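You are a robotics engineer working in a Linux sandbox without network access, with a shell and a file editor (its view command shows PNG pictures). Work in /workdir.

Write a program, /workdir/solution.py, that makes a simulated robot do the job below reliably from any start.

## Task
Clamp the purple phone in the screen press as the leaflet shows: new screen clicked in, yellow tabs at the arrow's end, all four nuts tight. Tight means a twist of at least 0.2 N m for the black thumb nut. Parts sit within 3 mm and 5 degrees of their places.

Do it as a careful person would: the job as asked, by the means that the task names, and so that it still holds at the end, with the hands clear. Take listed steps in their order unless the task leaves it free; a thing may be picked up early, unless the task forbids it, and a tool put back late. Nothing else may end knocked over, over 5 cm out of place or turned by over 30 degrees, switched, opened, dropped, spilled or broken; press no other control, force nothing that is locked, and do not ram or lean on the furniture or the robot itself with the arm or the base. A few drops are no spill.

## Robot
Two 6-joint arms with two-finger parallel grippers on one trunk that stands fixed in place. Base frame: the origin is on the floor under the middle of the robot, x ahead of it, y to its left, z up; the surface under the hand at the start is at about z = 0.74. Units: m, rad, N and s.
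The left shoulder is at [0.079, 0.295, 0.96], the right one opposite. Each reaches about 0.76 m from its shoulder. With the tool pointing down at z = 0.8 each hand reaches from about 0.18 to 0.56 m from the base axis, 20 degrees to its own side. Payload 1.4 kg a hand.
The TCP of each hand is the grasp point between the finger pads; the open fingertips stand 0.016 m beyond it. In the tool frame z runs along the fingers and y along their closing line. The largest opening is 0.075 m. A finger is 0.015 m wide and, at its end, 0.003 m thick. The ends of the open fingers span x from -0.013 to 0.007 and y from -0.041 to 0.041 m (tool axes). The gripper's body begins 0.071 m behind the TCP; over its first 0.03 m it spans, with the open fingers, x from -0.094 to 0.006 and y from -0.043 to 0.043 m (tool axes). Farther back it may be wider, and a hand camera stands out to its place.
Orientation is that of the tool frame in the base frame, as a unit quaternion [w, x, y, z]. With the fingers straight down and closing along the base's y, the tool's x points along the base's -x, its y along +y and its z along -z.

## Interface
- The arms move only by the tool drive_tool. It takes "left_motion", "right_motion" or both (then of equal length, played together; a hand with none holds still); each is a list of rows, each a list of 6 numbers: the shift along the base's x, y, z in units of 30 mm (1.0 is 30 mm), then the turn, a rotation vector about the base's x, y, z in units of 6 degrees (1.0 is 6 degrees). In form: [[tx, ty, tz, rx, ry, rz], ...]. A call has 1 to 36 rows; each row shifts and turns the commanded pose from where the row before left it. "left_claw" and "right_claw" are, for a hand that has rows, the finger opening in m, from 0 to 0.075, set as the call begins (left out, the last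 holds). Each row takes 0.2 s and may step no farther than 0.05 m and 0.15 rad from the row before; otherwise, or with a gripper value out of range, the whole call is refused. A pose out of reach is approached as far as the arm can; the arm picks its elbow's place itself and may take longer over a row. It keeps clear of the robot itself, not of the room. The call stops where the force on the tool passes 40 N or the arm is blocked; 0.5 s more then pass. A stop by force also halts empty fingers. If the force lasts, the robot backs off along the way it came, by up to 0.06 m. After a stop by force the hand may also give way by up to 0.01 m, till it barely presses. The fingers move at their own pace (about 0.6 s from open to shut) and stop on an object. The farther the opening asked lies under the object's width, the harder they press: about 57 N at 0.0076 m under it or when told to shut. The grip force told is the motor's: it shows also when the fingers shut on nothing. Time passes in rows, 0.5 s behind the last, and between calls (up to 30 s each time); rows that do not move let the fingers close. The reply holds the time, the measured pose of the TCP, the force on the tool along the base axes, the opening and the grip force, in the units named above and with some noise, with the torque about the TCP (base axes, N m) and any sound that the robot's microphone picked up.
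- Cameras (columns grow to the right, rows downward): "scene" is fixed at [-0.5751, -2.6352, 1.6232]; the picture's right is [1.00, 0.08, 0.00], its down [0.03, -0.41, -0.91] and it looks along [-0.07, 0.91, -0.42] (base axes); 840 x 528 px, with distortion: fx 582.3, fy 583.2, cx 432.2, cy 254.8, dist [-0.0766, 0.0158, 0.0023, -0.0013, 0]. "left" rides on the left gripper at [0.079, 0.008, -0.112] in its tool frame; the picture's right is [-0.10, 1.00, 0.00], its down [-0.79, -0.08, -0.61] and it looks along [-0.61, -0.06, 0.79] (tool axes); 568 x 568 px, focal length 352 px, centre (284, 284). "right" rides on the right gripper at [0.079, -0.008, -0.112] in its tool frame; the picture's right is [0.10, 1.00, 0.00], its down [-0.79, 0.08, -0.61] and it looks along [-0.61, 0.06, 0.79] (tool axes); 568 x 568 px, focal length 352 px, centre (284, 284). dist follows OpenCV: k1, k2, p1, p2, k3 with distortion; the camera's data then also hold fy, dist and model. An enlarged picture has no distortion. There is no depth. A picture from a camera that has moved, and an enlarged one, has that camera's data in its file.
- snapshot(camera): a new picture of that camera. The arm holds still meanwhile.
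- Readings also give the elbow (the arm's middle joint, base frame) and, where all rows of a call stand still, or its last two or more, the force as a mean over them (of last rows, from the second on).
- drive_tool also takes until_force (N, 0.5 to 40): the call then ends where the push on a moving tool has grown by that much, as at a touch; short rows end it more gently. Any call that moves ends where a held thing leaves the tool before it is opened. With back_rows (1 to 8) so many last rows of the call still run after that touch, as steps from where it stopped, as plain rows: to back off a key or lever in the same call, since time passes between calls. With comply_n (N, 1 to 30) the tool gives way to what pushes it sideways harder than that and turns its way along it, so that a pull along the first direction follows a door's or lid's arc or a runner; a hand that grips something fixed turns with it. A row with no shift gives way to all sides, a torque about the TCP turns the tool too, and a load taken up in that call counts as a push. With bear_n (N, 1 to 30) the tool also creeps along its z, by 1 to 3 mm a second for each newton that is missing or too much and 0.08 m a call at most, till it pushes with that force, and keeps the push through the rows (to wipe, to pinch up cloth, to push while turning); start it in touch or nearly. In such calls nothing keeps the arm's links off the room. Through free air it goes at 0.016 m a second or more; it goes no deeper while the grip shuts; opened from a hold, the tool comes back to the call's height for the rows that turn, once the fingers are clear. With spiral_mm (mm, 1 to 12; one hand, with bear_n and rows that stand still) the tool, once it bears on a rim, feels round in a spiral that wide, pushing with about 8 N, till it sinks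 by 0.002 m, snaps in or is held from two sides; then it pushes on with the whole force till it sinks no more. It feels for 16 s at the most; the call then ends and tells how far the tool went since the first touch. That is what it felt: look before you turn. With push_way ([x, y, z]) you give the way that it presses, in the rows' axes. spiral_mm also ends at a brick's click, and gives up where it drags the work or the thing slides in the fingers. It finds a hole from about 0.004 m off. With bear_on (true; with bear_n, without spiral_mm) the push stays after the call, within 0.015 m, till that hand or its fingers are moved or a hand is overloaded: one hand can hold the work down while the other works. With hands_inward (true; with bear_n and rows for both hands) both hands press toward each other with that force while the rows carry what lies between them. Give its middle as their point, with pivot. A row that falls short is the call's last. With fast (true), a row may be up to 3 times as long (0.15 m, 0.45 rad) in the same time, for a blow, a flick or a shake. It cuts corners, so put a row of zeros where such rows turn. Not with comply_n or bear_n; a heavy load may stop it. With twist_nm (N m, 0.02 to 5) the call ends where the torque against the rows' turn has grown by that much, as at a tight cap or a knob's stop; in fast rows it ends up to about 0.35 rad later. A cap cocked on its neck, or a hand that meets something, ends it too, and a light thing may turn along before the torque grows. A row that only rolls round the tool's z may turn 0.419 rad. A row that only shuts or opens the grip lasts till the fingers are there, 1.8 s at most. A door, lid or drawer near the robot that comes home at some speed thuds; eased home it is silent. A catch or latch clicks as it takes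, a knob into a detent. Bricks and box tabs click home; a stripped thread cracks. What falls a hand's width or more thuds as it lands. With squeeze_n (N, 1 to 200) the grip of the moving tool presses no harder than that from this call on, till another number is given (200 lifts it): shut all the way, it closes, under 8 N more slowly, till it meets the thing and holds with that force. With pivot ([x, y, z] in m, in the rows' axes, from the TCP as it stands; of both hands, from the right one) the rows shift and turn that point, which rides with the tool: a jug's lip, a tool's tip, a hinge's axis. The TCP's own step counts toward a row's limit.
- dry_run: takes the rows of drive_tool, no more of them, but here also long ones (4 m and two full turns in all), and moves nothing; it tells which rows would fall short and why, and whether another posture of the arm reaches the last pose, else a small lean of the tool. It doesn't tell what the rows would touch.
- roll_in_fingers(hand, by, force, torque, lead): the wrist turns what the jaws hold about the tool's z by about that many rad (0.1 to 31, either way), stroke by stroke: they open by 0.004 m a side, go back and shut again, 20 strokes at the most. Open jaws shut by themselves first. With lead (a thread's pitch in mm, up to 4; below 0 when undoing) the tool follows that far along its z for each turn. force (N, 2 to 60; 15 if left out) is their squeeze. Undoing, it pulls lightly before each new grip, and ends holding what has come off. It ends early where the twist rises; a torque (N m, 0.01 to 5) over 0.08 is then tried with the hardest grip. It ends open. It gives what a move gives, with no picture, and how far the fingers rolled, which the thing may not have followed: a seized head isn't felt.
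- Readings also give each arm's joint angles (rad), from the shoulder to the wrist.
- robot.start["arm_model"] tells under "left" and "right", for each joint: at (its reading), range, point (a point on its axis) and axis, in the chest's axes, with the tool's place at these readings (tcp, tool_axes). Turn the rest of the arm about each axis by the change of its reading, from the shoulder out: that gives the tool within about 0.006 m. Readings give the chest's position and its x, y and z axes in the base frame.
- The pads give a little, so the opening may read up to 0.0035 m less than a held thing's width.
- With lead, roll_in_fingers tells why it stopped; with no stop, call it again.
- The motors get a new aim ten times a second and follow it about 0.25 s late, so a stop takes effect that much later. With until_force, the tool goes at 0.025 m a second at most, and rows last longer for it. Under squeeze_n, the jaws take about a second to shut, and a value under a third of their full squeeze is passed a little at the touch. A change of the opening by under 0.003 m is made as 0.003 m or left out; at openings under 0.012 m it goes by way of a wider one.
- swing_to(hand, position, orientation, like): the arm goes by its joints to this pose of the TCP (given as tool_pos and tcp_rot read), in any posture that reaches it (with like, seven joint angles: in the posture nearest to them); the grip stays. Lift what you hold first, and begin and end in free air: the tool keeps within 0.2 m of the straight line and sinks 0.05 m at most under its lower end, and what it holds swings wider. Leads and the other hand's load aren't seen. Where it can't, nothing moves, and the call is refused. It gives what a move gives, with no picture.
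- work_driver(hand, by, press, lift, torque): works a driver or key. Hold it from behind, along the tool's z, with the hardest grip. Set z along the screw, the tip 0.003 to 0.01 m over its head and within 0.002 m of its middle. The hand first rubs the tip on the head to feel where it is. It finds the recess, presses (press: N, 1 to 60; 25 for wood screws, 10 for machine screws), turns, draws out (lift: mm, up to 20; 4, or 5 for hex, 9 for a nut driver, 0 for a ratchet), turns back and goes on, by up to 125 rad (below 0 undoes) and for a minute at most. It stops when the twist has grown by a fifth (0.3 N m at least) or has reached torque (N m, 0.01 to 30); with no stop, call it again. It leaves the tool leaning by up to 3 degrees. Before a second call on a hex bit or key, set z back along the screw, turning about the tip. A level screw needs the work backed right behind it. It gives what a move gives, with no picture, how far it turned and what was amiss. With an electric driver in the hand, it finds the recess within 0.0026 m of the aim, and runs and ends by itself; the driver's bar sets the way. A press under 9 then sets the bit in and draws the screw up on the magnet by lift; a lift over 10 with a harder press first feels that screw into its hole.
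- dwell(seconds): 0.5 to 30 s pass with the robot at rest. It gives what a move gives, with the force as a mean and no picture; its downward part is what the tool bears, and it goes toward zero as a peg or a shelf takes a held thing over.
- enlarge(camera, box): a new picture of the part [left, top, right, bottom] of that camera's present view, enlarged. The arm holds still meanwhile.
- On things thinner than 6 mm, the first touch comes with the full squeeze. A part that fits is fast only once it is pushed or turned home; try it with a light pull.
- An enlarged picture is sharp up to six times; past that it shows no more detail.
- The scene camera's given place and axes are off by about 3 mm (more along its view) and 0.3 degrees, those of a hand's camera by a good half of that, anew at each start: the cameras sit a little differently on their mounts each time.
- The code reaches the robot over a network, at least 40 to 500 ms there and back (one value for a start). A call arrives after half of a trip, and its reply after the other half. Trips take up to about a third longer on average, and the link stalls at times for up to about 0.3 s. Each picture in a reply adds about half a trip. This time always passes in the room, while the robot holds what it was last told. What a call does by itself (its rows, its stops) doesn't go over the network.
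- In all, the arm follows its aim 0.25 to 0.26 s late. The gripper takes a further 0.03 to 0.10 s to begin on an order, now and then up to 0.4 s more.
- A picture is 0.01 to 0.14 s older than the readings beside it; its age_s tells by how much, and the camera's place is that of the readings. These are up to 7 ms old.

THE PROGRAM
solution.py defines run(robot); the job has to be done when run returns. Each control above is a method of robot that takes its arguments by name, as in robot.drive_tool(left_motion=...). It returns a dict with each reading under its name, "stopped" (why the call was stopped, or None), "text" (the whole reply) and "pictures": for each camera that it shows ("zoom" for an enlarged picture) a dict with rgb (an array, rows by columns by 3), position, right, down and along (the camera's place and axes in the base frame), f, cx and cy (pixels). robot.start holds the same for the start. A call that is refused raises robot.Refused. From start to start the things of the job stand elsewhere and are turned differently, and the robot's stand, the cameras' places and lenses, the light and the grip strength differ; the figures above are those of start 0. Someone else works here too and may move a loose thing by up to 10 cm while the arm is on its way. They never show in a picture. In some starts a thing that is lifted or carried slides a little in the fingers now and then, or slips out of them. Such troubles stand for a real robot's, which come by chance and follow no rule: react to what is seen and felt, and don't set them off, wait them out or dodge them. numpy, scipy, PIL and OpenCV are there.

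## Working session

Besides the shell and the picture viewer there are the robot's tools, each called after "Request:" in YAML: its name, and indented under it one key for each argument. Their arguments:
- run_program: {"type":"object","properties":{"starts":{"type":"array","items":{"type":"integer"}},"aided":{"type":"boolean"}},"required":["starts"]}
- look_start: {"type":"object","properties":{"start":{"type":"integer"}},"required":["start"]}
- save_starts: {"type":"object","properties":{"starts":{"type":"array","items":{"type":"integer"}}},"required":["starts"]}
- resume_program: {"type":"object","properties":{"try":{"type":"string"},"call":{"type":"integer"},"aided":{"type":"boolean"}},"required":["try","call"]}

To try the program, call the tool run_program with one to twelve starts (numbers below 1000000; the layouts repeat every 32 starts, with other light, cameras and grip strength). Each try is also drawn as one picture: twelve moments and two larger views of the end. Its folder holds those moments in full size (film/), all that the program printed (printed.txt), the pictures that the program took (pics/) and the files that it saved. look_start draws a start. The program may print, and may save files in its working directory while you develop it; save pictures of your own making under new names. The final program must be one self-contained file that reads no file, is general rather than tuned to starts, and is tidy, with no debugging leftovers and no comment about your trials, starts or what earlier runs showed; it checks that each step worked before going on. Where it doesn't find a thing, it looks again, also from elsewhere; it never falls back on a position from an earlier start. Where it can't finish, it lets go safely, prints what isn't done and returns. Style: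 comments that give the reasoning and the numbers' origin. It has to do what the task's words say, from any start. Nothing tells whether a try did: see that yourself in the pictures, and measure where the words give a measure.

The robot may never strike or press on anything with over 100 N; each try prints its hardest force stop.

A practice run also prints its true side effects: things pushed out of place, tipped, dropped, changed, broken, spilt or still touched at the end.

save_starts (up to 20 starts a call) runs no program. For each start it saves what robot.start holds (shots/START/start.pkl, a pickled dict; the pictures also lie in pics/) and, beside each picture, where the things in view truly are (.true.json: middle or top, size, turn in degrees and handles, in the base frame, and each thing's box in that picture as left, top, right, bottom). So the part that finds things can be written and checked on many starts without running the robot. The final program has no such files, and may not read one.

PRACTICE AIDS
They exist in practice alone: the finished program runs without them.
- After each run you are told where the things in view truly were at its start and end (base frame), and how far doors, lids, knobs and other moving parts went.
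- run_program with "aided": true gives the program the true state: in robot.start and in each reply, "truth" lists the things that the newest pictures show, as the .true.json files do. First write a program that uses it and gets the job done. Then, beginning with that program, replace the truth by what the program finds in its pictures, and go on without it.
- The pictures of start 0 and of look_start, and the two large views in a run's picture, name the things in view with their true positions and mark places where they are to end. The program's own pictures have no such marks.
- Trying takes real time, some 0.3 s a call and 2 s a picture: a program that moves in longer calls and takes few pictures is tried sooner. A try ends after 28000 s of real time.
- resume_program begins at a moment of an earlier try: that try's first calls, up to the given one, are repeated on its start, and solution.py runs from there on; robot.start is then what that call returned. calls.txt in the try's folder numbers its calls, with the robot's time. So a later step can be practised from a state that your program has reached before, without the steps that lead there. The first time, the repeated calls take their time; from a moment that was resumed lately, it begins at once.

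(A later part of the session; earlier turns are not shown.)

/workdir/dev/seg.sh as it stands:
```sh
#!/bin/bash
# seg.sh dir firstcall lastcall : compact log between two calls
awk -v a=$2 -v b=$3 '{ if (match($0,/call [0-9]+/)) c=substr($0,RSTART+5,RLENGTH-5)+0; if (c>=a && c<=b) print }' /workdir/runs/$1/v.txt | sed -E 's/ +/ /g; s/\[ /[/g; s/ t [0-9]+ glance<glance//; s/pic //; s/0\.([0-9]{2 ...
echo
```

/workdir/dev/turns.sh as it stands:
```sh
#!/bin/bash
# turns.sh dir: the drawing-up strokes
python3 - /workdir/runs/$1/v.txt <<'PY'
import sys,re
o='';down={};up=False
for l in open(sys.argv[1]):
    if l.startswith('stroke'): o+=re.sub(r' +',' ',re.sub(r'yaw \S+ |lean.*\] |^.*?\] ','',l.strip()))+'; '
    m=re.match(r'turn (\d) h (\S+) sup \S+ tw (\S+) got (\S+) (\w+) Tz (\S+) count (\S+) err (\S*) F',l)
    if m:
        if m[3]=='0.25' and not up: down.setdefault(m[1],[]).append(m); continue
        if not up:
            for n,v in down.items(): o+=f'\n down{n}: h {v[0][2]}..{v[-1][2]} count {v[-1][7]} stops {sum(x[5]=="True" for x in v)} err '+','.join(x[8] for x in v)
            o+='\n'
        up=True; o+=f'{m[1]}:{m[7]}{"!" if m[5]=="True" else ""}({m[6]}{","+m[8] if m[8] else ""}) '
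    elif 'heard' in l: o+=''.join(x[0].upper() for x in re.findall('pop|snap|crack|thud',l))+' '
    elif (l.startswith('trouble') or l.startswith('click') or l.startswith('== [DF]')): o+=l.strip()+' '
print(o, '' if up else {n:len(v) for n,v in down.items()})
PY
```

```bash
cd /workdir; sed -n 45,139p dev/src/20_shapes.py; for s in 32 34 35 36; do dev/turns.sh 070_start$s | tail -1 | tail -c 260; done; grep -h "misfit p[al]" -A1 runs/070_start33/v.txt | grep -B1 sits | cut -c1-150
```

```text
TABLE = 0.74
PLATE_TOP, BED_TOP, STUD_TOP = 16.0, 22.0, 70.0
PIN_X, STUD_X, STUD_Y, STOP_HOLE_X = 76.0, 36.0, 46.0, -7.6
NUT_HEAD, NUT_TOP = 6.7, 17.0


def bevelled(length, width, radius, height, bevel):
    return (slab(length, width, radius, bevel, height - bevel)
            + slab(length - 2 * bevel, width - 2 * bevel, radius - bevel, 0, height))


SHAPES = {
    "base": [Piece(slab(109.6, 47.7, 4, PLATE_TOP, BED_TOP - 0.4), "red"),
             Piece([[-80.5, -49.2, PLATE_TOP], [-64.1, -55.4, PLATE_TOP], [-64.1, -43, PLATE_TOP]], "yellow", mark=1),
             Piece(slab(200, 120, 7.6, 0, 14.8)),
             Piece(rounded(199.4, 119.1, 7.5, 15), "grey", mark=1),
             Piece(rounded(200, 120, 7.6, 2.7), "dark", mark=1)]
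    + [Piece(rod(5.9, 56.6, STUD_TOP - 1.7, i * STUD_X, j * STUD_Y, 16) + circle(4.2, STUD_TOP, i * STUD_X, j * STUD_Y, 16),
             "steel") for i, j in QUADRANTS]
    + [Piece(rod(5.6, PLATE_TOP, 56.2, i * STUD_X, j * STUD_Y, 8)) for i, j in QUADRANTS]
    + [Piece(rod(5, PLATE_TOP, 27.3, i * PIN_X, j * 20, 8)) for i, j in QUADRANTS],
    "stop": [Piece([[x, y, z] for y in (-34, 34) for x, z in [(-15.5, 0), (-15.5, 26), (3.3, 26), (5.9, 23.3), (5.9, 0)]],
                   "blue")]
    + [Piece([[x, s * y, z] for x in (5.9, 15.5) for y, z in [(29.6, 0), (29.6, 23), (32.5, 26), (34, 26), (34, 0)]],
             "blue") for s in (1, -1)]
    + [Piece(circle(7.3, 26, STOP_HOLE_X, y), "dark", mark=1) for y in (-20, 20)],
    "phone": [Piece(bevelled(124, 58, 8.6, 7, 0.9), "purple"),
              Piece(rounded(12.2, 25.2, 0, 7, -49.4), "yellow", mark=1),
              Piece(rounded(114.3, 50, 0, 7), "unpurple", mark=1)]
    + [Piece(slab(108, 0.8, 0, 5, 8, 0, y), "purple") for y in (-28.7, 28.7)]
    + [Piece(slab(0.8, 42, 0, 5, 8, x, 0), "purple") for x in (-61.7, 61.7)],
    "screen": [Piece(bevelled(120, 54.1, 6.2, 3, 0.8), "dark"),
               Piece(rounded(11.9, 25.2, 0, 2.9, -49.8), "tab", mark=1)],
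    "pad": [Piece(bevelled(122, 55.9, 5.9, 8, 0.5), "yellow")],
    "plate": [Piece(bevelled(123, 57, 6, 10, 0.5)), Piece(rounded(122.4, 56.4, 6, 10), "silver", mark=1)],
    "bar": [Piece(slab(114, 19.8, 0, 0, 10), "red")]
    + [Piece(circle(7.2, 10, x), "dark", mark=1) for x in (-STUD_Y, STUD_Y)],
    "nut": [Piece(rod(26.2, NUT_HEAD, NUT_TOP, corners=36), "dark"), Piece(rod(15, 0, NUT_HEAD), "dark"),
            Piece(circle(6.6, NUT_TOP), "dark", mark=1), Piece(circle(6.6, 0), "dark", mark=-1)],
    "leaflet": [Piece([[x, y, z] for y in (-300, 300) for x, z in [(0, 0), (200, 0), (180, 265)]])],
}
# In the phone the screen's black edge runs into shadows, and only its tab is a safe mark.
INLAID_SCREEN = [Piece(SHAPES["screen"][0].points / MM), SHAPES["screen"][1]]
TWO_WAY = ("bar", "pad", "plate")   # these look and work the same when turned round

FINGERTIP = 16.0
# Cuts through a finger in the tool frame: z, x on the camera's side, x on the far side, thickness.
FINGER_CUTS = ((16, 5.0, -5.0, 1.6), (14, 6.0, -6.8, 2.8), (-12.6, 7.1, -26.1, 6.6), (-36, 8.2, -46, 15.1),
               (-54, 8.8, -68, 22))
# For keeping clear of things. Felt against a stud, the far side is solid out to a straight line.
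# The last 6 mm are left off, so that what the tips stand just above doesn't count.
SOLID_CUTS = ((10, 6.1, -9.7, 3.4), (-12.6, 7.1, -30.2, 6.6), (-36, 8.2, -51.6, 15.1), (-54, 8.8, -68, 22))

# A 45 mm case behind the lens, square to the camera's view.
CAMERA_CASE = Piece([[x, y, z] for y in (-32, 32) for x, z in [(59, -125), (97, -96), (119, -124), (81, -153)]])


@lru_cache(maxsize=None)
def hand_shape(opening, profile=FINGER_CUTS):
    """Both fingers, their slides, the gripper's body and the camera, for an opening in m."""
    half, pieces = opening / 2 / MM, []
    for s in (1, -1):
        cuts = [[[x, s * (half + y), z] for x in (near, far) for y in (0, thick)] for z, near, far, thick in profile]
        pieces += [Piece(np.vstack(cuts[:-2]), "dark"), Piece(cuts[-3] + cuts[-2], "dark"),
                   Piece(cuts[-2] + cuts[-1], "dark"), Piece(slab(103, 24, 0, -72, -51, -40.5, s * (half + 11)))]
    return pieces + [Piece(slab(104, 100, 0, -170, -60, -44)), CAMERA_CASE]


def grounded(kind, pose, level=0.0):
    """The pose, raised till the thing's lowest point is at this height."""
    return raised(pose, level - min(apply(pose, piece.points)[:, 2].min() for piece in SHAPES[kind]))


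def solids(pieces, pose):
    """The convex pieces as they stand: corners, planes and the box round them."""
    back, out = inv(pose), []
    for piece in pieces:
        if not piece.mark:
            corners = apply(pose, piece.points)
            out.append((corners, piece.planes @ back, corners.min(0), corners.max(0)))
    return out


def gap(first, second, enough):
    """A lower bound for the distance between two lists of solids, followed up to enough."""
    least = enough
    if not first or not second:
        return least
    lows, highs = np.array([solid[2] for solid in second]), np.array([solid[3] for solid in second])
    for corners, planes, low, high in first:
        for k in np.flatnonzero(np.maximum(lows - high, low - highs).max(1) < least):
            others, other_planes = second[k][:2]
            least = min(least, max((others @ planes[:, :3].T + planes[:, 3]).min(0).max(),
                                   (corners @ other_planes[:, :3].T + other_planes[:, 3]).min(0).max()))
    return least
) 2:2226(0.28) 3:2227(0.23) 1:2248!(-0.02) 2:2252(0.52) 0:2229!(-0.11) 3:2254(0.44) 0:2257(0.43) 1:2271!(-0.04) 2:2280(0.31) 3:2282(0.35) 0:2278!(-0.08) 1:2281!(-0.01) 2:2294!(-0.21) 3:2294!(-0.11) 0:2288!(-0.15) 1:2292!(-0.08) 3:2310!(-0.01) 2:2310!(-0.14)  
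97(0.09) 0:2196(0.31) 2:2198(0.22) 0:2224(0.36) 3:2226(0.21) 1:2225(0.36) 2:2225(0.31) 0:2250!(-0.03) 1:2241!(0.01) 2:2252(0.4) 3:2253(0.39) 1:2269(0.32) 0:2265!(-0.11) 2:2274!(-0.17) 3:2256!(-0.11) 3:2266!(0.05) 0:2281!(-0.08) 1:2278!(-0.09) 2:2289!(-0.07)  
195(0.33) 3:2197(0.27) 1:2197(0.27) 2:2222(0.39) 0:2221!(-0.07) 3:2225(0.31) 1:2225(0.3) 0:2248(0.41) 2:2246!(-0.1) 3:2252(0.38) 1:2252(0.39) 2:2258!(-0.21) 0:2252!(-0.1) 3:2279(0.41) 1:2274!(-0.1) 0:2270!(-0.09) 2:2271!(-0.04) 1:2278!(-0.05) 3:2294!(-0.13)  
02) 0:2225(0.4) 3:2226(0.35) 2:2239!(-0.05) 1:2242!(-0.08) 0:2253(0.48) 3:2253(0.32) 2:2261!(-0.01) 1:2262!(-0.1) 0:2280(0.41) 3:2281(0.38) 2:2283!(-0.05) 1:2280!(-0.05) 0:2290!(-0.17) 3:2284!(-0.11) 1:2283!(-0.1) 2:2286!(-0.1) 3:2286!(-0.16) 0:2301!(-0.03)  
   misfit pad [0.9 0.3] [ 0.4  0.6  0.1 -0.2  0.  -0.2]
sits pad True 0.98
--
   misfit plate [0.4 0.5] [ 0.3  0.1  0.5 -0.  -0.1  0.1]
sits plate True 1.0
```

```bash
cd /workdir; dev/seg.sh 070_start37 255 400 260 | sed -E 's/tool \[[^]]*\]//' | grep -n "sits\|take\|put\|plan" | cut -c1-330 | head -14; dev/seg.sh 070_start37 580 606 300
```

```text
2:[74 call 257];  base:.79 stop:.55 stop:.77 held .96 [-0. -0. -0. 0. -0. -0.]; misfit pad [1. -1.] [0.8 0.4 -1.1 -0.1 0. 0.1]; put True; grip left 0.063 -> 0.0627 0.0 F [-4.6 1.5 1.2]
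3:[75 call 260];  pad:.97 base:.85 stop:.63 stop:.91; misfit pad [0.6 0.5] [-0.4 0.3 0.1 0. -0.3 0.1]; sits pad True .97; == saved pad at call 260; misfit plate [409.7 -26.2] [54.5 -303.2 -26.7 -0.3 -0.5 -112. ]; misfit plate [378
6:[78 call 272];  bar:.85 bar:.95 held .74 [-1.4 0. 1.6 0.1 -0.7 -0.1]; take plate True
9:[81 call 283];  base:.97 bar:.86 stop:.98 held .92 [0.1 0. -0.4 0.4 -0.6 0.1]; misfit plate [1.1 1.1] [0.1 -1.1 0.6 -0.2 0.4 0. ]; put True; grip right 0.064 -> 0.0638 0.9 F [0.8 2. 2.5]; misfit plate [269.4 -38.2] [-77.3 -136.1
12:[84 call 296];  base:.94 bar:.98 stop:.96 bar:.88 held .96 [0. -2.6 -0.9 0.1 0.3 -0.1]; take plate True
16:[88 call 310];  base:.66 stop:.75 stop:.78 held 1.00 [-0. -0. 0. 0. 0. -0.]; misfit plate [1.2 3.2] [0.2 -1.2 1.2 -0.9 -1.7 -0. ]; put True; grip left 0.064 -> 0.0636 0.0 F [-2. 0.6 1.9]
17:[89 call 313];  base:.79 stop:.83 plate:.97 stop:.90; misfit plate [1.3 3.8] [-0.5 -1. 2.9 -1.7 -0.5 0.1]; sits plate False .97; misfit plate [132.4 2.1] [0.2 -1.1 1.2 -1.1 1.7 180. ]; misfit plate [1.1 3.2] [0.2 -1.1 1.2 -0.8 -1.
18:[90 call 315];  phone:.72 pad:1.00 base:.79 stop:.89 plate:.99 stop:.74; misfit plate [1.2 4.1] [-0.8 -0.8 2.9 -2.2 -0.6 0.1]; sits plate False .99; plan plate left 0.2 yaw -0 pitch -0 lean 0 tip [-5. 0. 1.5] to [507. 189.7 778.5]
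21:[93 call 325];  base:.81 stop:.89 held .97 [-1.7 -2.4 1.3 -0.2 0.3 0.1]; take plate True
25:[97 call 340];  base:.74 stop:.79 stop:.92 held .84 [-0. -0. -0. 0. 0. -0.]; misfit plate [1.4 4. ] [1.3 0.3 1.4 0.1 -2.3 0. ]; put True; grip left 0.064 -> 0.0636 0.0 F [-6.8 1.2 0.7]
26:[98 call 343];  base:.69 stop:.87 plate:1.00 stop:.94; misfit plate [0.8 3.9] [0.6 0.3 2.5 -0. -1.3 0.2]; sits plate False 1.0; misfit plate [133. 2.9] [1.3 0.3 1.4 2.2 -0.3 -179.9]; misfit plate [1.4 4. ] [1.3 0.3 1.4 0.1 -2.3 
27:[99 call 345];  phone:.95 pad:.95 base:.79 stop:.95 plate:1.00 stop:.74; misfit plate [0.9 4.3] [0.4 0.5 2.3 -0.3 -1.6 0.3]; sits plate False 1.0; plan plate left 0.2 yaw -0 pitch -0 lean 0 tip [-5. 0. 1.5] to [506.9 189.6 778.4]
30:[102 call 354];  base:.71 stop:.84 held .96 [0. -2.5 0.5 -0. 0.4 0.7]; take plate True
34:[106 call 367];  base:.71 stop:.75 stop:.83 held .95 [-0. -0. -0. 0. 0. -0.]; misfit plate [1.3 -0.1] [0.4 0.9 -0.3 -0. -0.2 0.4]; put True; grip left 0.064 -> 0.0636 0.0 F [0.2 0. 0.2]
 [180 call 580]; tool [-0.2 -0.1 -0.6 -0. 0.1 0. ] phone:.82 pad:1.00 base:.85 bar:1.00 stop:.82 bar:1.00 plate:1.00 stop:.80 nut:.71; misfit nut [0.2 -0.6] [-0.1 -0. -0.6 0.2 -0.5 0. ]; sits nut True .71; == saved nut at call 580; stroke [553.8 160.2 803.2] left yaw -0 pitch 20 lean 0 tip [0.3 0. 5
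[181 call 582]; caught up base [5.7 -2.2 0. -0. -0. -0.2]; tool [-0.1 0. 0.6 -0. 0. -0. ] phone:.88 pad:.94 base:.98 bar:.65 stop:.81 bar:.64 nut:.83 plate:.66 stop:.70; settle left [0.1 -0. -1.1 -0. -0. 0. ] F [2.5 -1. 0.4]
[182 call 586]; tool [-0.3 -0.6 0. -0. 0. -0.1] phone:.90 pad:.97 base:.99 bar:.70 stop:.94 bar:.57 nut:.92 plate:.60 stop:.59; settle left [0.5 -0.4 0.5 0.2 -0. -0. ] F [-2.7 1.9 -0.6]; grip left 0.0 -> 0.0253 17.5 F [-6.6 2.8 0.3]; bear 3 {} z 822.5 F [-2.4 1.3 2.9] t 1380; bear 3 {'twist_nm': .25
[183 call 597]; tool [2.2 -0.9 3.7 -0.2 -0.7 0.1] phone:.94 pad:.97 base:.99 bar:.98 bar:.65 nut:.75 plate:1.00; settle left [11. -2.1 11.7 -0.1 -3.3 0.1] F [1.8 -1.5 22. ]; grip left 0.0 -> 0.0 45.0 F [-0.6 1.3 22.1]; trouble 599 the fingers missed a nut; grip left 0.0352 -> 0.0347 0.1 F [3. -1.4 2
[184 call 604]; tool [-0.2 0.1 -0.6 -0. 0.1 0. ] phone:.96 pad:.97 base:.99 bar:.65 bar:.85 nut:.85 plate:1.00 stop:.71; settle left [-1.1 -0.4 -0.6 0.1 0.2 -0.1] F [6. -2.1 -0.1]; 
```

```bash
cd /workdir/dev; wc -l src/*; cat build.sh; cat src/10_geom.py src/20_shapes.py
```

```text
   176 src/10_geom.py
   139 src/20_shapes.py
   261 src/30_vision.py
   240 src/40_arm.py
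   105 src/50_world.py
   208 src/55_find.py
   130 src/57_map.py
   247 src/60_plan.py
   424 src/70_hands.py
   462 src/80_job.py
  2392 total
#!/bin/bash
# build.sh [extra files]: concatenate the sources (and test drivers) into solution.py
cd /workdir; cat dev/src/*.py "$@" > solution.py; python3 -m py_compile solution.py
import re
from collections import namedtuple
from functools import lru_cache, partial
from itertools import chain, product

import cv2
import numpy as np
from scipy.ndimage import gaussian_filter1d
from scipy.spatial import ConvexHull
from scipy.spatial.transform import Rotation

MM = 1e-3
DEG = np.pi / 180
UP = np.array([0.0, 0.0, 1.0])


# ---------------------------------------------------------------- poses (4 x 4 matrices)

def rot_x(a):
    c, s = np.cos(a), np.sin(a)
    return np.array([[1, 0, 0, 0], [0, c, -s, 0], [0, s, c, 0], [0, 0, 0, 1.0]])


def rot_y(a):
    c, s = np.cos(a), np.sin(a)
    return np.array([[c, 0, s, 0], [0, 1, 0, 0], [-s, 0, c, 0], [0, 0, 0, 1.0]])


def rot_z(a):
    c, s = np.cos(a), np.sin(a)
    return np.array([[c, -s, 0, 0], [s, c, 0, 0], [0, 0, 1, 0], [0, 0, 0, 1.0]])


def shift(x=0.0, y=0.0, z=0.0):
    pose = np.eye(4)
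    pose[:3, 3] = x, y, z
    return pose


def flat(x, y, z, yaw):
    """Pose of a thing that lies level."""
    return shift(x, y, z) @ rot_z(yaw)


def inv(pose):
    out = np.eye(4)
    out[:3, :3] = pose[:3, :3].T
    out[:3, 3] = -out[:3, :3] @ pose[:3, 3]
    return out


def apply(pose, points):
    return np.asarray(points, float) @ pose[:3, :3].T + pose[:3, 3]


def moved(pose, step):
    """The pose shifted by step[:3] and turned about its own origin by step[3:], in the outer axes."""
    out = pose.copy()
    out[:3, :3] = cv2.Rodrigues(np.array(step[3:], float))[0] @ pose[:3, :3]
    out[:3, 3] += step[:3]
    return out


def between(start, end):
    """The step that takes start to end: moved(start, step) == end."""
    turn = Rotation.from_matrix(end[:3, :3] @ start[:3, :3].T).as_rotvec()
    return np.r_[end[:3, 3] - start[:3, 3], turn]


def raised(pose, height):
    return shift(z=height) @ pose


def yaw_of(pose):
    return np.arctan2(pose[1, 0], pose[0, 0])


def tilt_of(pose):
    return np.arccos(np.clip(pose[2, 2], -1, 1))


def wrap(angle):
    return (angle + np.pi) % (2 * np.pi) - np.pi


def norm(vector):
    return float(np.linalg.norm(vector))


def pointing(yaw, pitch=0.0, lean=0.0):
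    """Tool axes: straight down, then leaned about its x, pitched about the closing line
    (above zero the camera's side dips) and turned about the vertical."""
    return rot_z(yaw) @ rot_y(-pitch) @ rot_x(lean) @ np.diag([-1.0, 1, -1, 1])


# ---------------------------------------------------------------- the arms' links
# Lengths and ranges are those of robot.start["arm_model"], turned to the upright posture.
# Joints: swivel, shoulder, elbow, wrist pitch, wrist yaw, roll; the right arm mirrors the left.

SIDE = {"left": 1, "right": -1}
UPPER_ARM, FOREARM, ELBOW_OFFSET = 0.264, 0.245, 0.06
WRIST, HAND, CRANK = 0.074, 0.1663, 0.044
STRETCHED = np.arctan2(ELBOW_OFFSET, FOREARM)
JOINT_LOW = np.array([-2.583, -1.536, -np.inf, -1.536, 0.035, -2.059])
JOINT_HIGH = np.array([3.019, 2.059, 3.054, 1.536, 3.107, 2.059])


def swivel_axis(hand):
    return np.array([0.06, 0.3 * SIDE[hand], 0.96])


def link_frames(hand, q):
    """The frame behind each joint, and last the tool's."""
    side = SIDE[hand]
    steps = [shift(*swivel_axis(hand)) @ rot_z(-side * q[0]),
             shift(0.02) @ rot_y(q[1]),
             shift(z=UPPER_ARM) @ rot_y(q[2]),
             shift(-ELBOW_OFFSET, 0, FOREARM) @ rot_y(q[3]),
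             shift(z=WRIST) @ rot_x(-side * (q[4] - np.pi / 2)),
             rot_z(-side * q[5]),
             shift(CRANK, 0, HAND)]
    frames = steps[:1]
    for step in steps[1:]:
        frames.append(frames[-1] @ step)
    return frames


def forward(hand, q):
    return link_frames(hand, q)[-1]


def inverse(hand, pose):
    """Joint angles (elbow up) for a tool pose; out of reach the elbow comes out bent backwards."""
    side = SIDE[hand]
    wrist = apply(pose, [-CRANK, 0, -HAND]) - swivel_axis(hand)
    swivel = np.arctan2(wrist[1], wrist[0])
    m = rot_z(-swivel) @ pose
    pitch = np.arctan2(m[0, 2], m[2, 2]) % (2 * np.pi)
    out = np.hypot(wrist[0], wrist[1]) - 0.02 - WRIST * np.sin(pitch)
    up = wrist[2] - WRIST * np.cos(pitch)
    lower = np.hypot(ELBOW_OFFSET, FOREARM)
    cosine = (out ** 2 + up ** 2 - UPPER_ARM ** 2 - lower ** 2) / (2 * UPPER_ARM * lower)
    bend = np.arccos(max(cosine, -1)) if cosine <= 1 else -np.sqrt(2 * (cosine - 1))
    shoulder = np.arctan2(out, up) - np.arctan2(lower * np.sin(bend), UPPER_ARM + lower * np.cos(bend))
    return np.array([-side * swivel, shoulder, bend + STRETCHED, pitch - shoulder - bend - STRETCHED,
                     np.pi / 2 + side * np.arcsin(np.clip(m[1, 2], -1, 1)), -side * np.arctan2(m[1, 0], m[1, 1])])


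def room(q, shorter):
    """Room to the nearest joint limit in rad, for an arm whose reach is shorter by so much (m). Within 0.28 rad of
    full stretch the arm can't be placed finely, and the room there is counted in length: 0.1 stands for 15 mm."""
    bend = q[2] - STRETCHED
    return min(np.min(q - JOINT_LOW), np.min(JOINT_HIGH - q), 0.43 * (bend * abs(bend) - 0.28 ** 2) - shorter / 0.15)


# The shelf that carries the arms and their two pedestals, as boxes (mm), and balls that enclose the hand,
# its camera and the line of sight to the fingertips (x, z in the tool frame, radius); fitted to dry runs.
STAND = np.array([[[-100, -435, 830], [170, 435, 860]], [[0, 257, 860], [140, 343, 952]],
                  [[0, -343, 860], [140, -257, 952]]]) * MM
HAND_BALLS = np.array([[0, 10, 23], [-33, -73, 65], [-32, -153, 65], [78, -120, 14], [50, -70, 14]]) * MM


def stand_gap(pose):
    """How far the hand is from where the robot would refuse to go, with 12 mm to spare."""
    centres = (HAND_BALLS[:, :2] @ pose[:3, ::2].T + pose[:3, 3])[:, None]
    beyond = np.maximum(np.maximum(STAND[:, 0] - centres, centres - STAND[:, 1]), 0)
    return (np.linalg.norm(beyond, axis=2) - HAND_BALLS[:, 2:]).min() - 0.012


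def gravity_torques(hand, q):
    """Rough load (N m) on shoulder, elbow and wrist pitch; the links bend in step with it."""
    frames = link_frames(hand, q)
    masses = [(1, [0, 0, 0.13], 1.5), (2, [-0.05, 0, 0.12], 1.0), (3, [0, 0, 0.05], 0.45), (5, [0, 0, 0.07], 1.1)]
    outward = frames[0][:3, 0]
    return np.array([sum(9.8 * mass * outward @ (apply(frames[link], centre) - frames[joint][:3, 3])
                         for link, centre, mass in masses if link >= joint) for joint in (1, 2, 3)])


# ---------------------------------------------------------------- shapes

class Piece:
    """A convex solid, or a flat mark on a top (1) or bottom (-1) face. Its outline is looked for
    in the given colour."""

    def __init__(self, points_mm, colour=None, mark=0):
        self.points = np.array(points_mm, float) * MM
        self.colour, self.mark = colour, mark
        self.planes = None
        if not mark:
            planes = ConvexHull(self.points).equations
            self.planes = planes[np.unique(planes.round(5), axis=0, return_index=True)[1]]


def rounded(length, width, radius, z, x=0.0, y=0.0):
    """Outline of a rectangle with round corners at height z."""
    points = []
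    for quarter, (sx, sy) in enumerate([(1, 1), (-1, 1), (-1, -1), (1, -1)]):
        for a in np.linspace(quarter, quarter + 1, 5 if radius else 1) * np.pi / 2:
            points.append([x + sx * (length / 2 - radius) + radius * np.cos(a),
                           y + sy * (width / 2 - radius) + radius * np.sin(a), z])
    return points


def slab(length, width, radius, bottom, top, x=0.0, y=0.0):
    return rounded(length, width, radius, bottom, x, y) + rounded(length, width, radius, top, x, y)


def circle(diameter, z, x=0.0, y=0.0, corners=24):
    return [[x + diameter / 2 * np.cos(a), y + diameter / 2 * np.sin(a), z]
            for a in np.arange(corners) * 2 * np.pi / corners]


def rod(diameter, bottom, top, x=0.0, y=0.0, corners=24):
    return circle(diameter, bottom, x, y, corners) + circle(diameter, top, x, y, corners)


QUADRANTS = [(1, 1), (-1, -1), (1, -1), (-1, 1)]

# All sizes are in mm, measured by fitting these shapes to enlarged hand-camera pictures. Each origin
# is the middle of the underside. The arrow and the yellow tabs lie towards -x, a stop's wings towards +x.
TABLE = 0.74
PLATE_TOP, BED_TOP, STUD_TOP = 16.0, 22.0, 70.0
PIN_X, STUD_X, STUD_Y, STOP_HOLE_X = 76.0, 36.0, 46.0, -7.6
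NUT_HEAD, NUT_TOP = 6.7, 17.0


def bevelled(length, width, radius, height, bevel):
    return (slab(length, width, radius, bevel, height - bevel)
            + slab(length - 2 * bevel, width - 2 * bevel, radius - bevel, 0, height))


SHAPES = {
    "base": [Piece(slab(109.6, 47.7, 4, PLATE_TOP, BED_TOP - 0.4), "red"),
             Piece([[-80.5, -49.2, PLATE_TOP], [-64.1, -55.4, PLATE_TOP], [-64.1, -43, PLATE_TOP]], "yellow", mark=1),
             Piece(slab(200, 120, 7.6, 0, 14.8)),
             Piece(rounded(199.4, 119.1, 7.5, 15), "grey", mark=1),
             Piece(rounded(200, 120, 7.6, 2.7), "dark", mark=1)]
    + [Piece(rod(5.9, 56.6, STUD_TOP - 1.7, i * STUD_X, j * STUD_Y, 16) + circle(4.2, STUD_TOP, i * STUD_X, j * STUD_Y, 16),
             "steel") for i, j in QUADRANTS]
    + [Piece(rod(5.6, PLATE_TOP, 56.2, i * STUD_X, j * STUD_Y, 8)) for i, j in QUADRANTS]
    + [Piece(rod(5, PLATE_TOP, 27.3, i * PIN_X, j * 20, 8)) for i, j in QUADRANTS],
    "stop": [Piece([[x, y, z] for y in (-34, 34) for x, z in [(-15.5, 0), (-15.5, 26), (3.3, 26), (5.9, 23.3), (5.9, 0)]],
                   "blue")]
    + [Piece([[x, s * y, z] for x in (5.9, 15.5) for y, z in [(29.6, 0), (29.6, 23), (32.5, 26), (34, 26), (34, 0)]],
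             "blue") for s in (1, -1)]
    + [Piece(circle(7.3, 26, STOP_HOLE_X, y), "dark", mark=1) for y in (-20, 20)],
    "phone": [Piece(bevelled(124, 58, 8.6, 7, 0.9), "purple"),
              Piece(rounded(12.2, 25.2, 0, 7, -49.4), "yellow", mark=1),
              Piece(rounded(114.3, 50, 0, 7), "unpurple", mark=1)]
    + [Piece(slab(108, 0.8, 0, 5, 8, 0, y), "purple") for y in (-28.7, 28.7)]
    + [Piece(slab(0.8, 42, 0, 5, 8, x, 0), "purple") for x in (-61.7, 61.7)],
    "screen": [Piece(bevelled(120, 54.1, 6.2, 3, 0.8), "dark"),
               Piece(rounded(11.9, 25.2, 0, 2.9, -49.8), "tab", mark=1)],
    "pad": [Piece(bevelled(122, 55.9, 5.9, 8, 0.5), "yellow")],
    "plate": [Piece(bevelled(123, 57, 6, 10, 0.5)), Piece(rounded(122.4, 56.4, 6, 10), "silver", mark=1)],
    "bar": [Piece(slab(114, 19.8, 0, 0, 10), "red")]
    + [Piece(circle(7.2, 10, x), "dark", mark=1) for x in (-STUD_Y, STUD_Y)],
    "nut": [Piece(rod(26.2, NUT_HEAD, NUT_TOP, corners=36), "dark"), Piece(rod(15, 0, NUT_HEAD), "dark"),
            Piece(circle(6.6, NUT_TOP), "dark", mark=1), Piece(circle(6.6, 0), "dark", mark=-1)],
    "leaflet": [Piece([[x, y, z] for y in (-300, 300) for x, z in [(0, 0), (200, 0), (180, 265)]])],
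}
# In the phone the screen's black edge runs into shadows, and only its tab is a safe mark.
INLAID_SCREEN = [Piece(SHAPES["screen"][0].points / MM), SHAPES["screen"][1]]
TWO_WAY = ("bar", "pad", "plate")   # these look and work the same when turned round

FINGERTIP = 16.0
# Cuts through a finger in the tool frame: z, x on the camera's side, x on the far side, thickness.
FINGER_CUTS = ((16, 5.0, -5.0, 1.6), (14, 6.0, -6.8, 2.8), (-12.6, 7.1, -26.1, 6.6), (-36, 8.2, -46, 15.1),
               (-54, 8.8, -68, 22))
# For keeping clear of things. Felt against a stud, the far side is solid out to a straight line.
# The last 6 mm are left off, so that what the tips stand just above doesn't count.
SOLID_CUTS = ((10, 6.1, -9.7, 3.4), (-12.6, 7.1, -30.2, 6.6), (-36, 8.2, -51.6, 15.1), (-54, 8.8, -68, 22))

# A 45 mm case behind the lens, square to the camera's view.
CAMERA_CASE = Piece([[x, y, z] for y in (-32, 32) for x, z in [(59, -125), (97, -96), (119, -124), (81, -153)]])


@lru_cache(maxsize=None)
def hand_shape(opening, profile=FINGER_CUTS):
    """Both fingers, their slides, the gripper's body and the camera, for an opening in m."""
    half, pieces = opening / 2 / MM, []
    for s in (1, -1):
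        cuts = [[[x, s * (half + y), z] for x in (near, far) for y in (0, thick)] for z, near, far, thick in profile]
        pieces += [Piece(np.vstack(cuts[:-2]), "dark"), Piece(cuts[-3] + cuts[-2], "dark"),
                   Piece(cuts[-2] + cuts[-1], "dark"), Piece(slab(103, 24, 0, -72, -51, -40.5, s * (half + 11)))]
    return pieces + [Piece(slab(104, 100, 0, -170, -60, -44)), CAMERA_CASE]


def grounded(kind, pose, level=0.0):
    """The pose, raised till the thing's lowest point is at this height."""
    return raised(pose, level - min(apply(pose, piece.points)[:, 2].min() for piece in SHAPES[kind]))


def solids(pieces, pose):
    """The convex pieces as they stand: corners, planes and the box round them."""
    back, out = inv(pose), []
    for piece in pieces:
        if not piece.mark:
            corners = apply(pose, piece.points)
            out.append((corners, piece.planes @ back, corners.min(0), corners.max(0)))
    return out


def gap(first, second, enough):
    """A lower bound for the distance between two lists of solids, followed up to enough."""
    least = enough
    if not first or not second:
        return least
    lows, highs = np.array([solid[2] for solid in second]), np.array([solid[3] for solid in second])
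    for corners, planes, low, high in first:
        for k in np.flatnonzero(np.maximum(lows - high, low - highs).max(1) < least):
            others, other_planes = second[k][:2]
            least = min(least, max((others @ planes[:, :3].T + planes[:, 3]).min(0).max(),
                                   (corners @ other_planes[:, :3].T + other_planes[:, 3]).min(0).max()))
    return least
```

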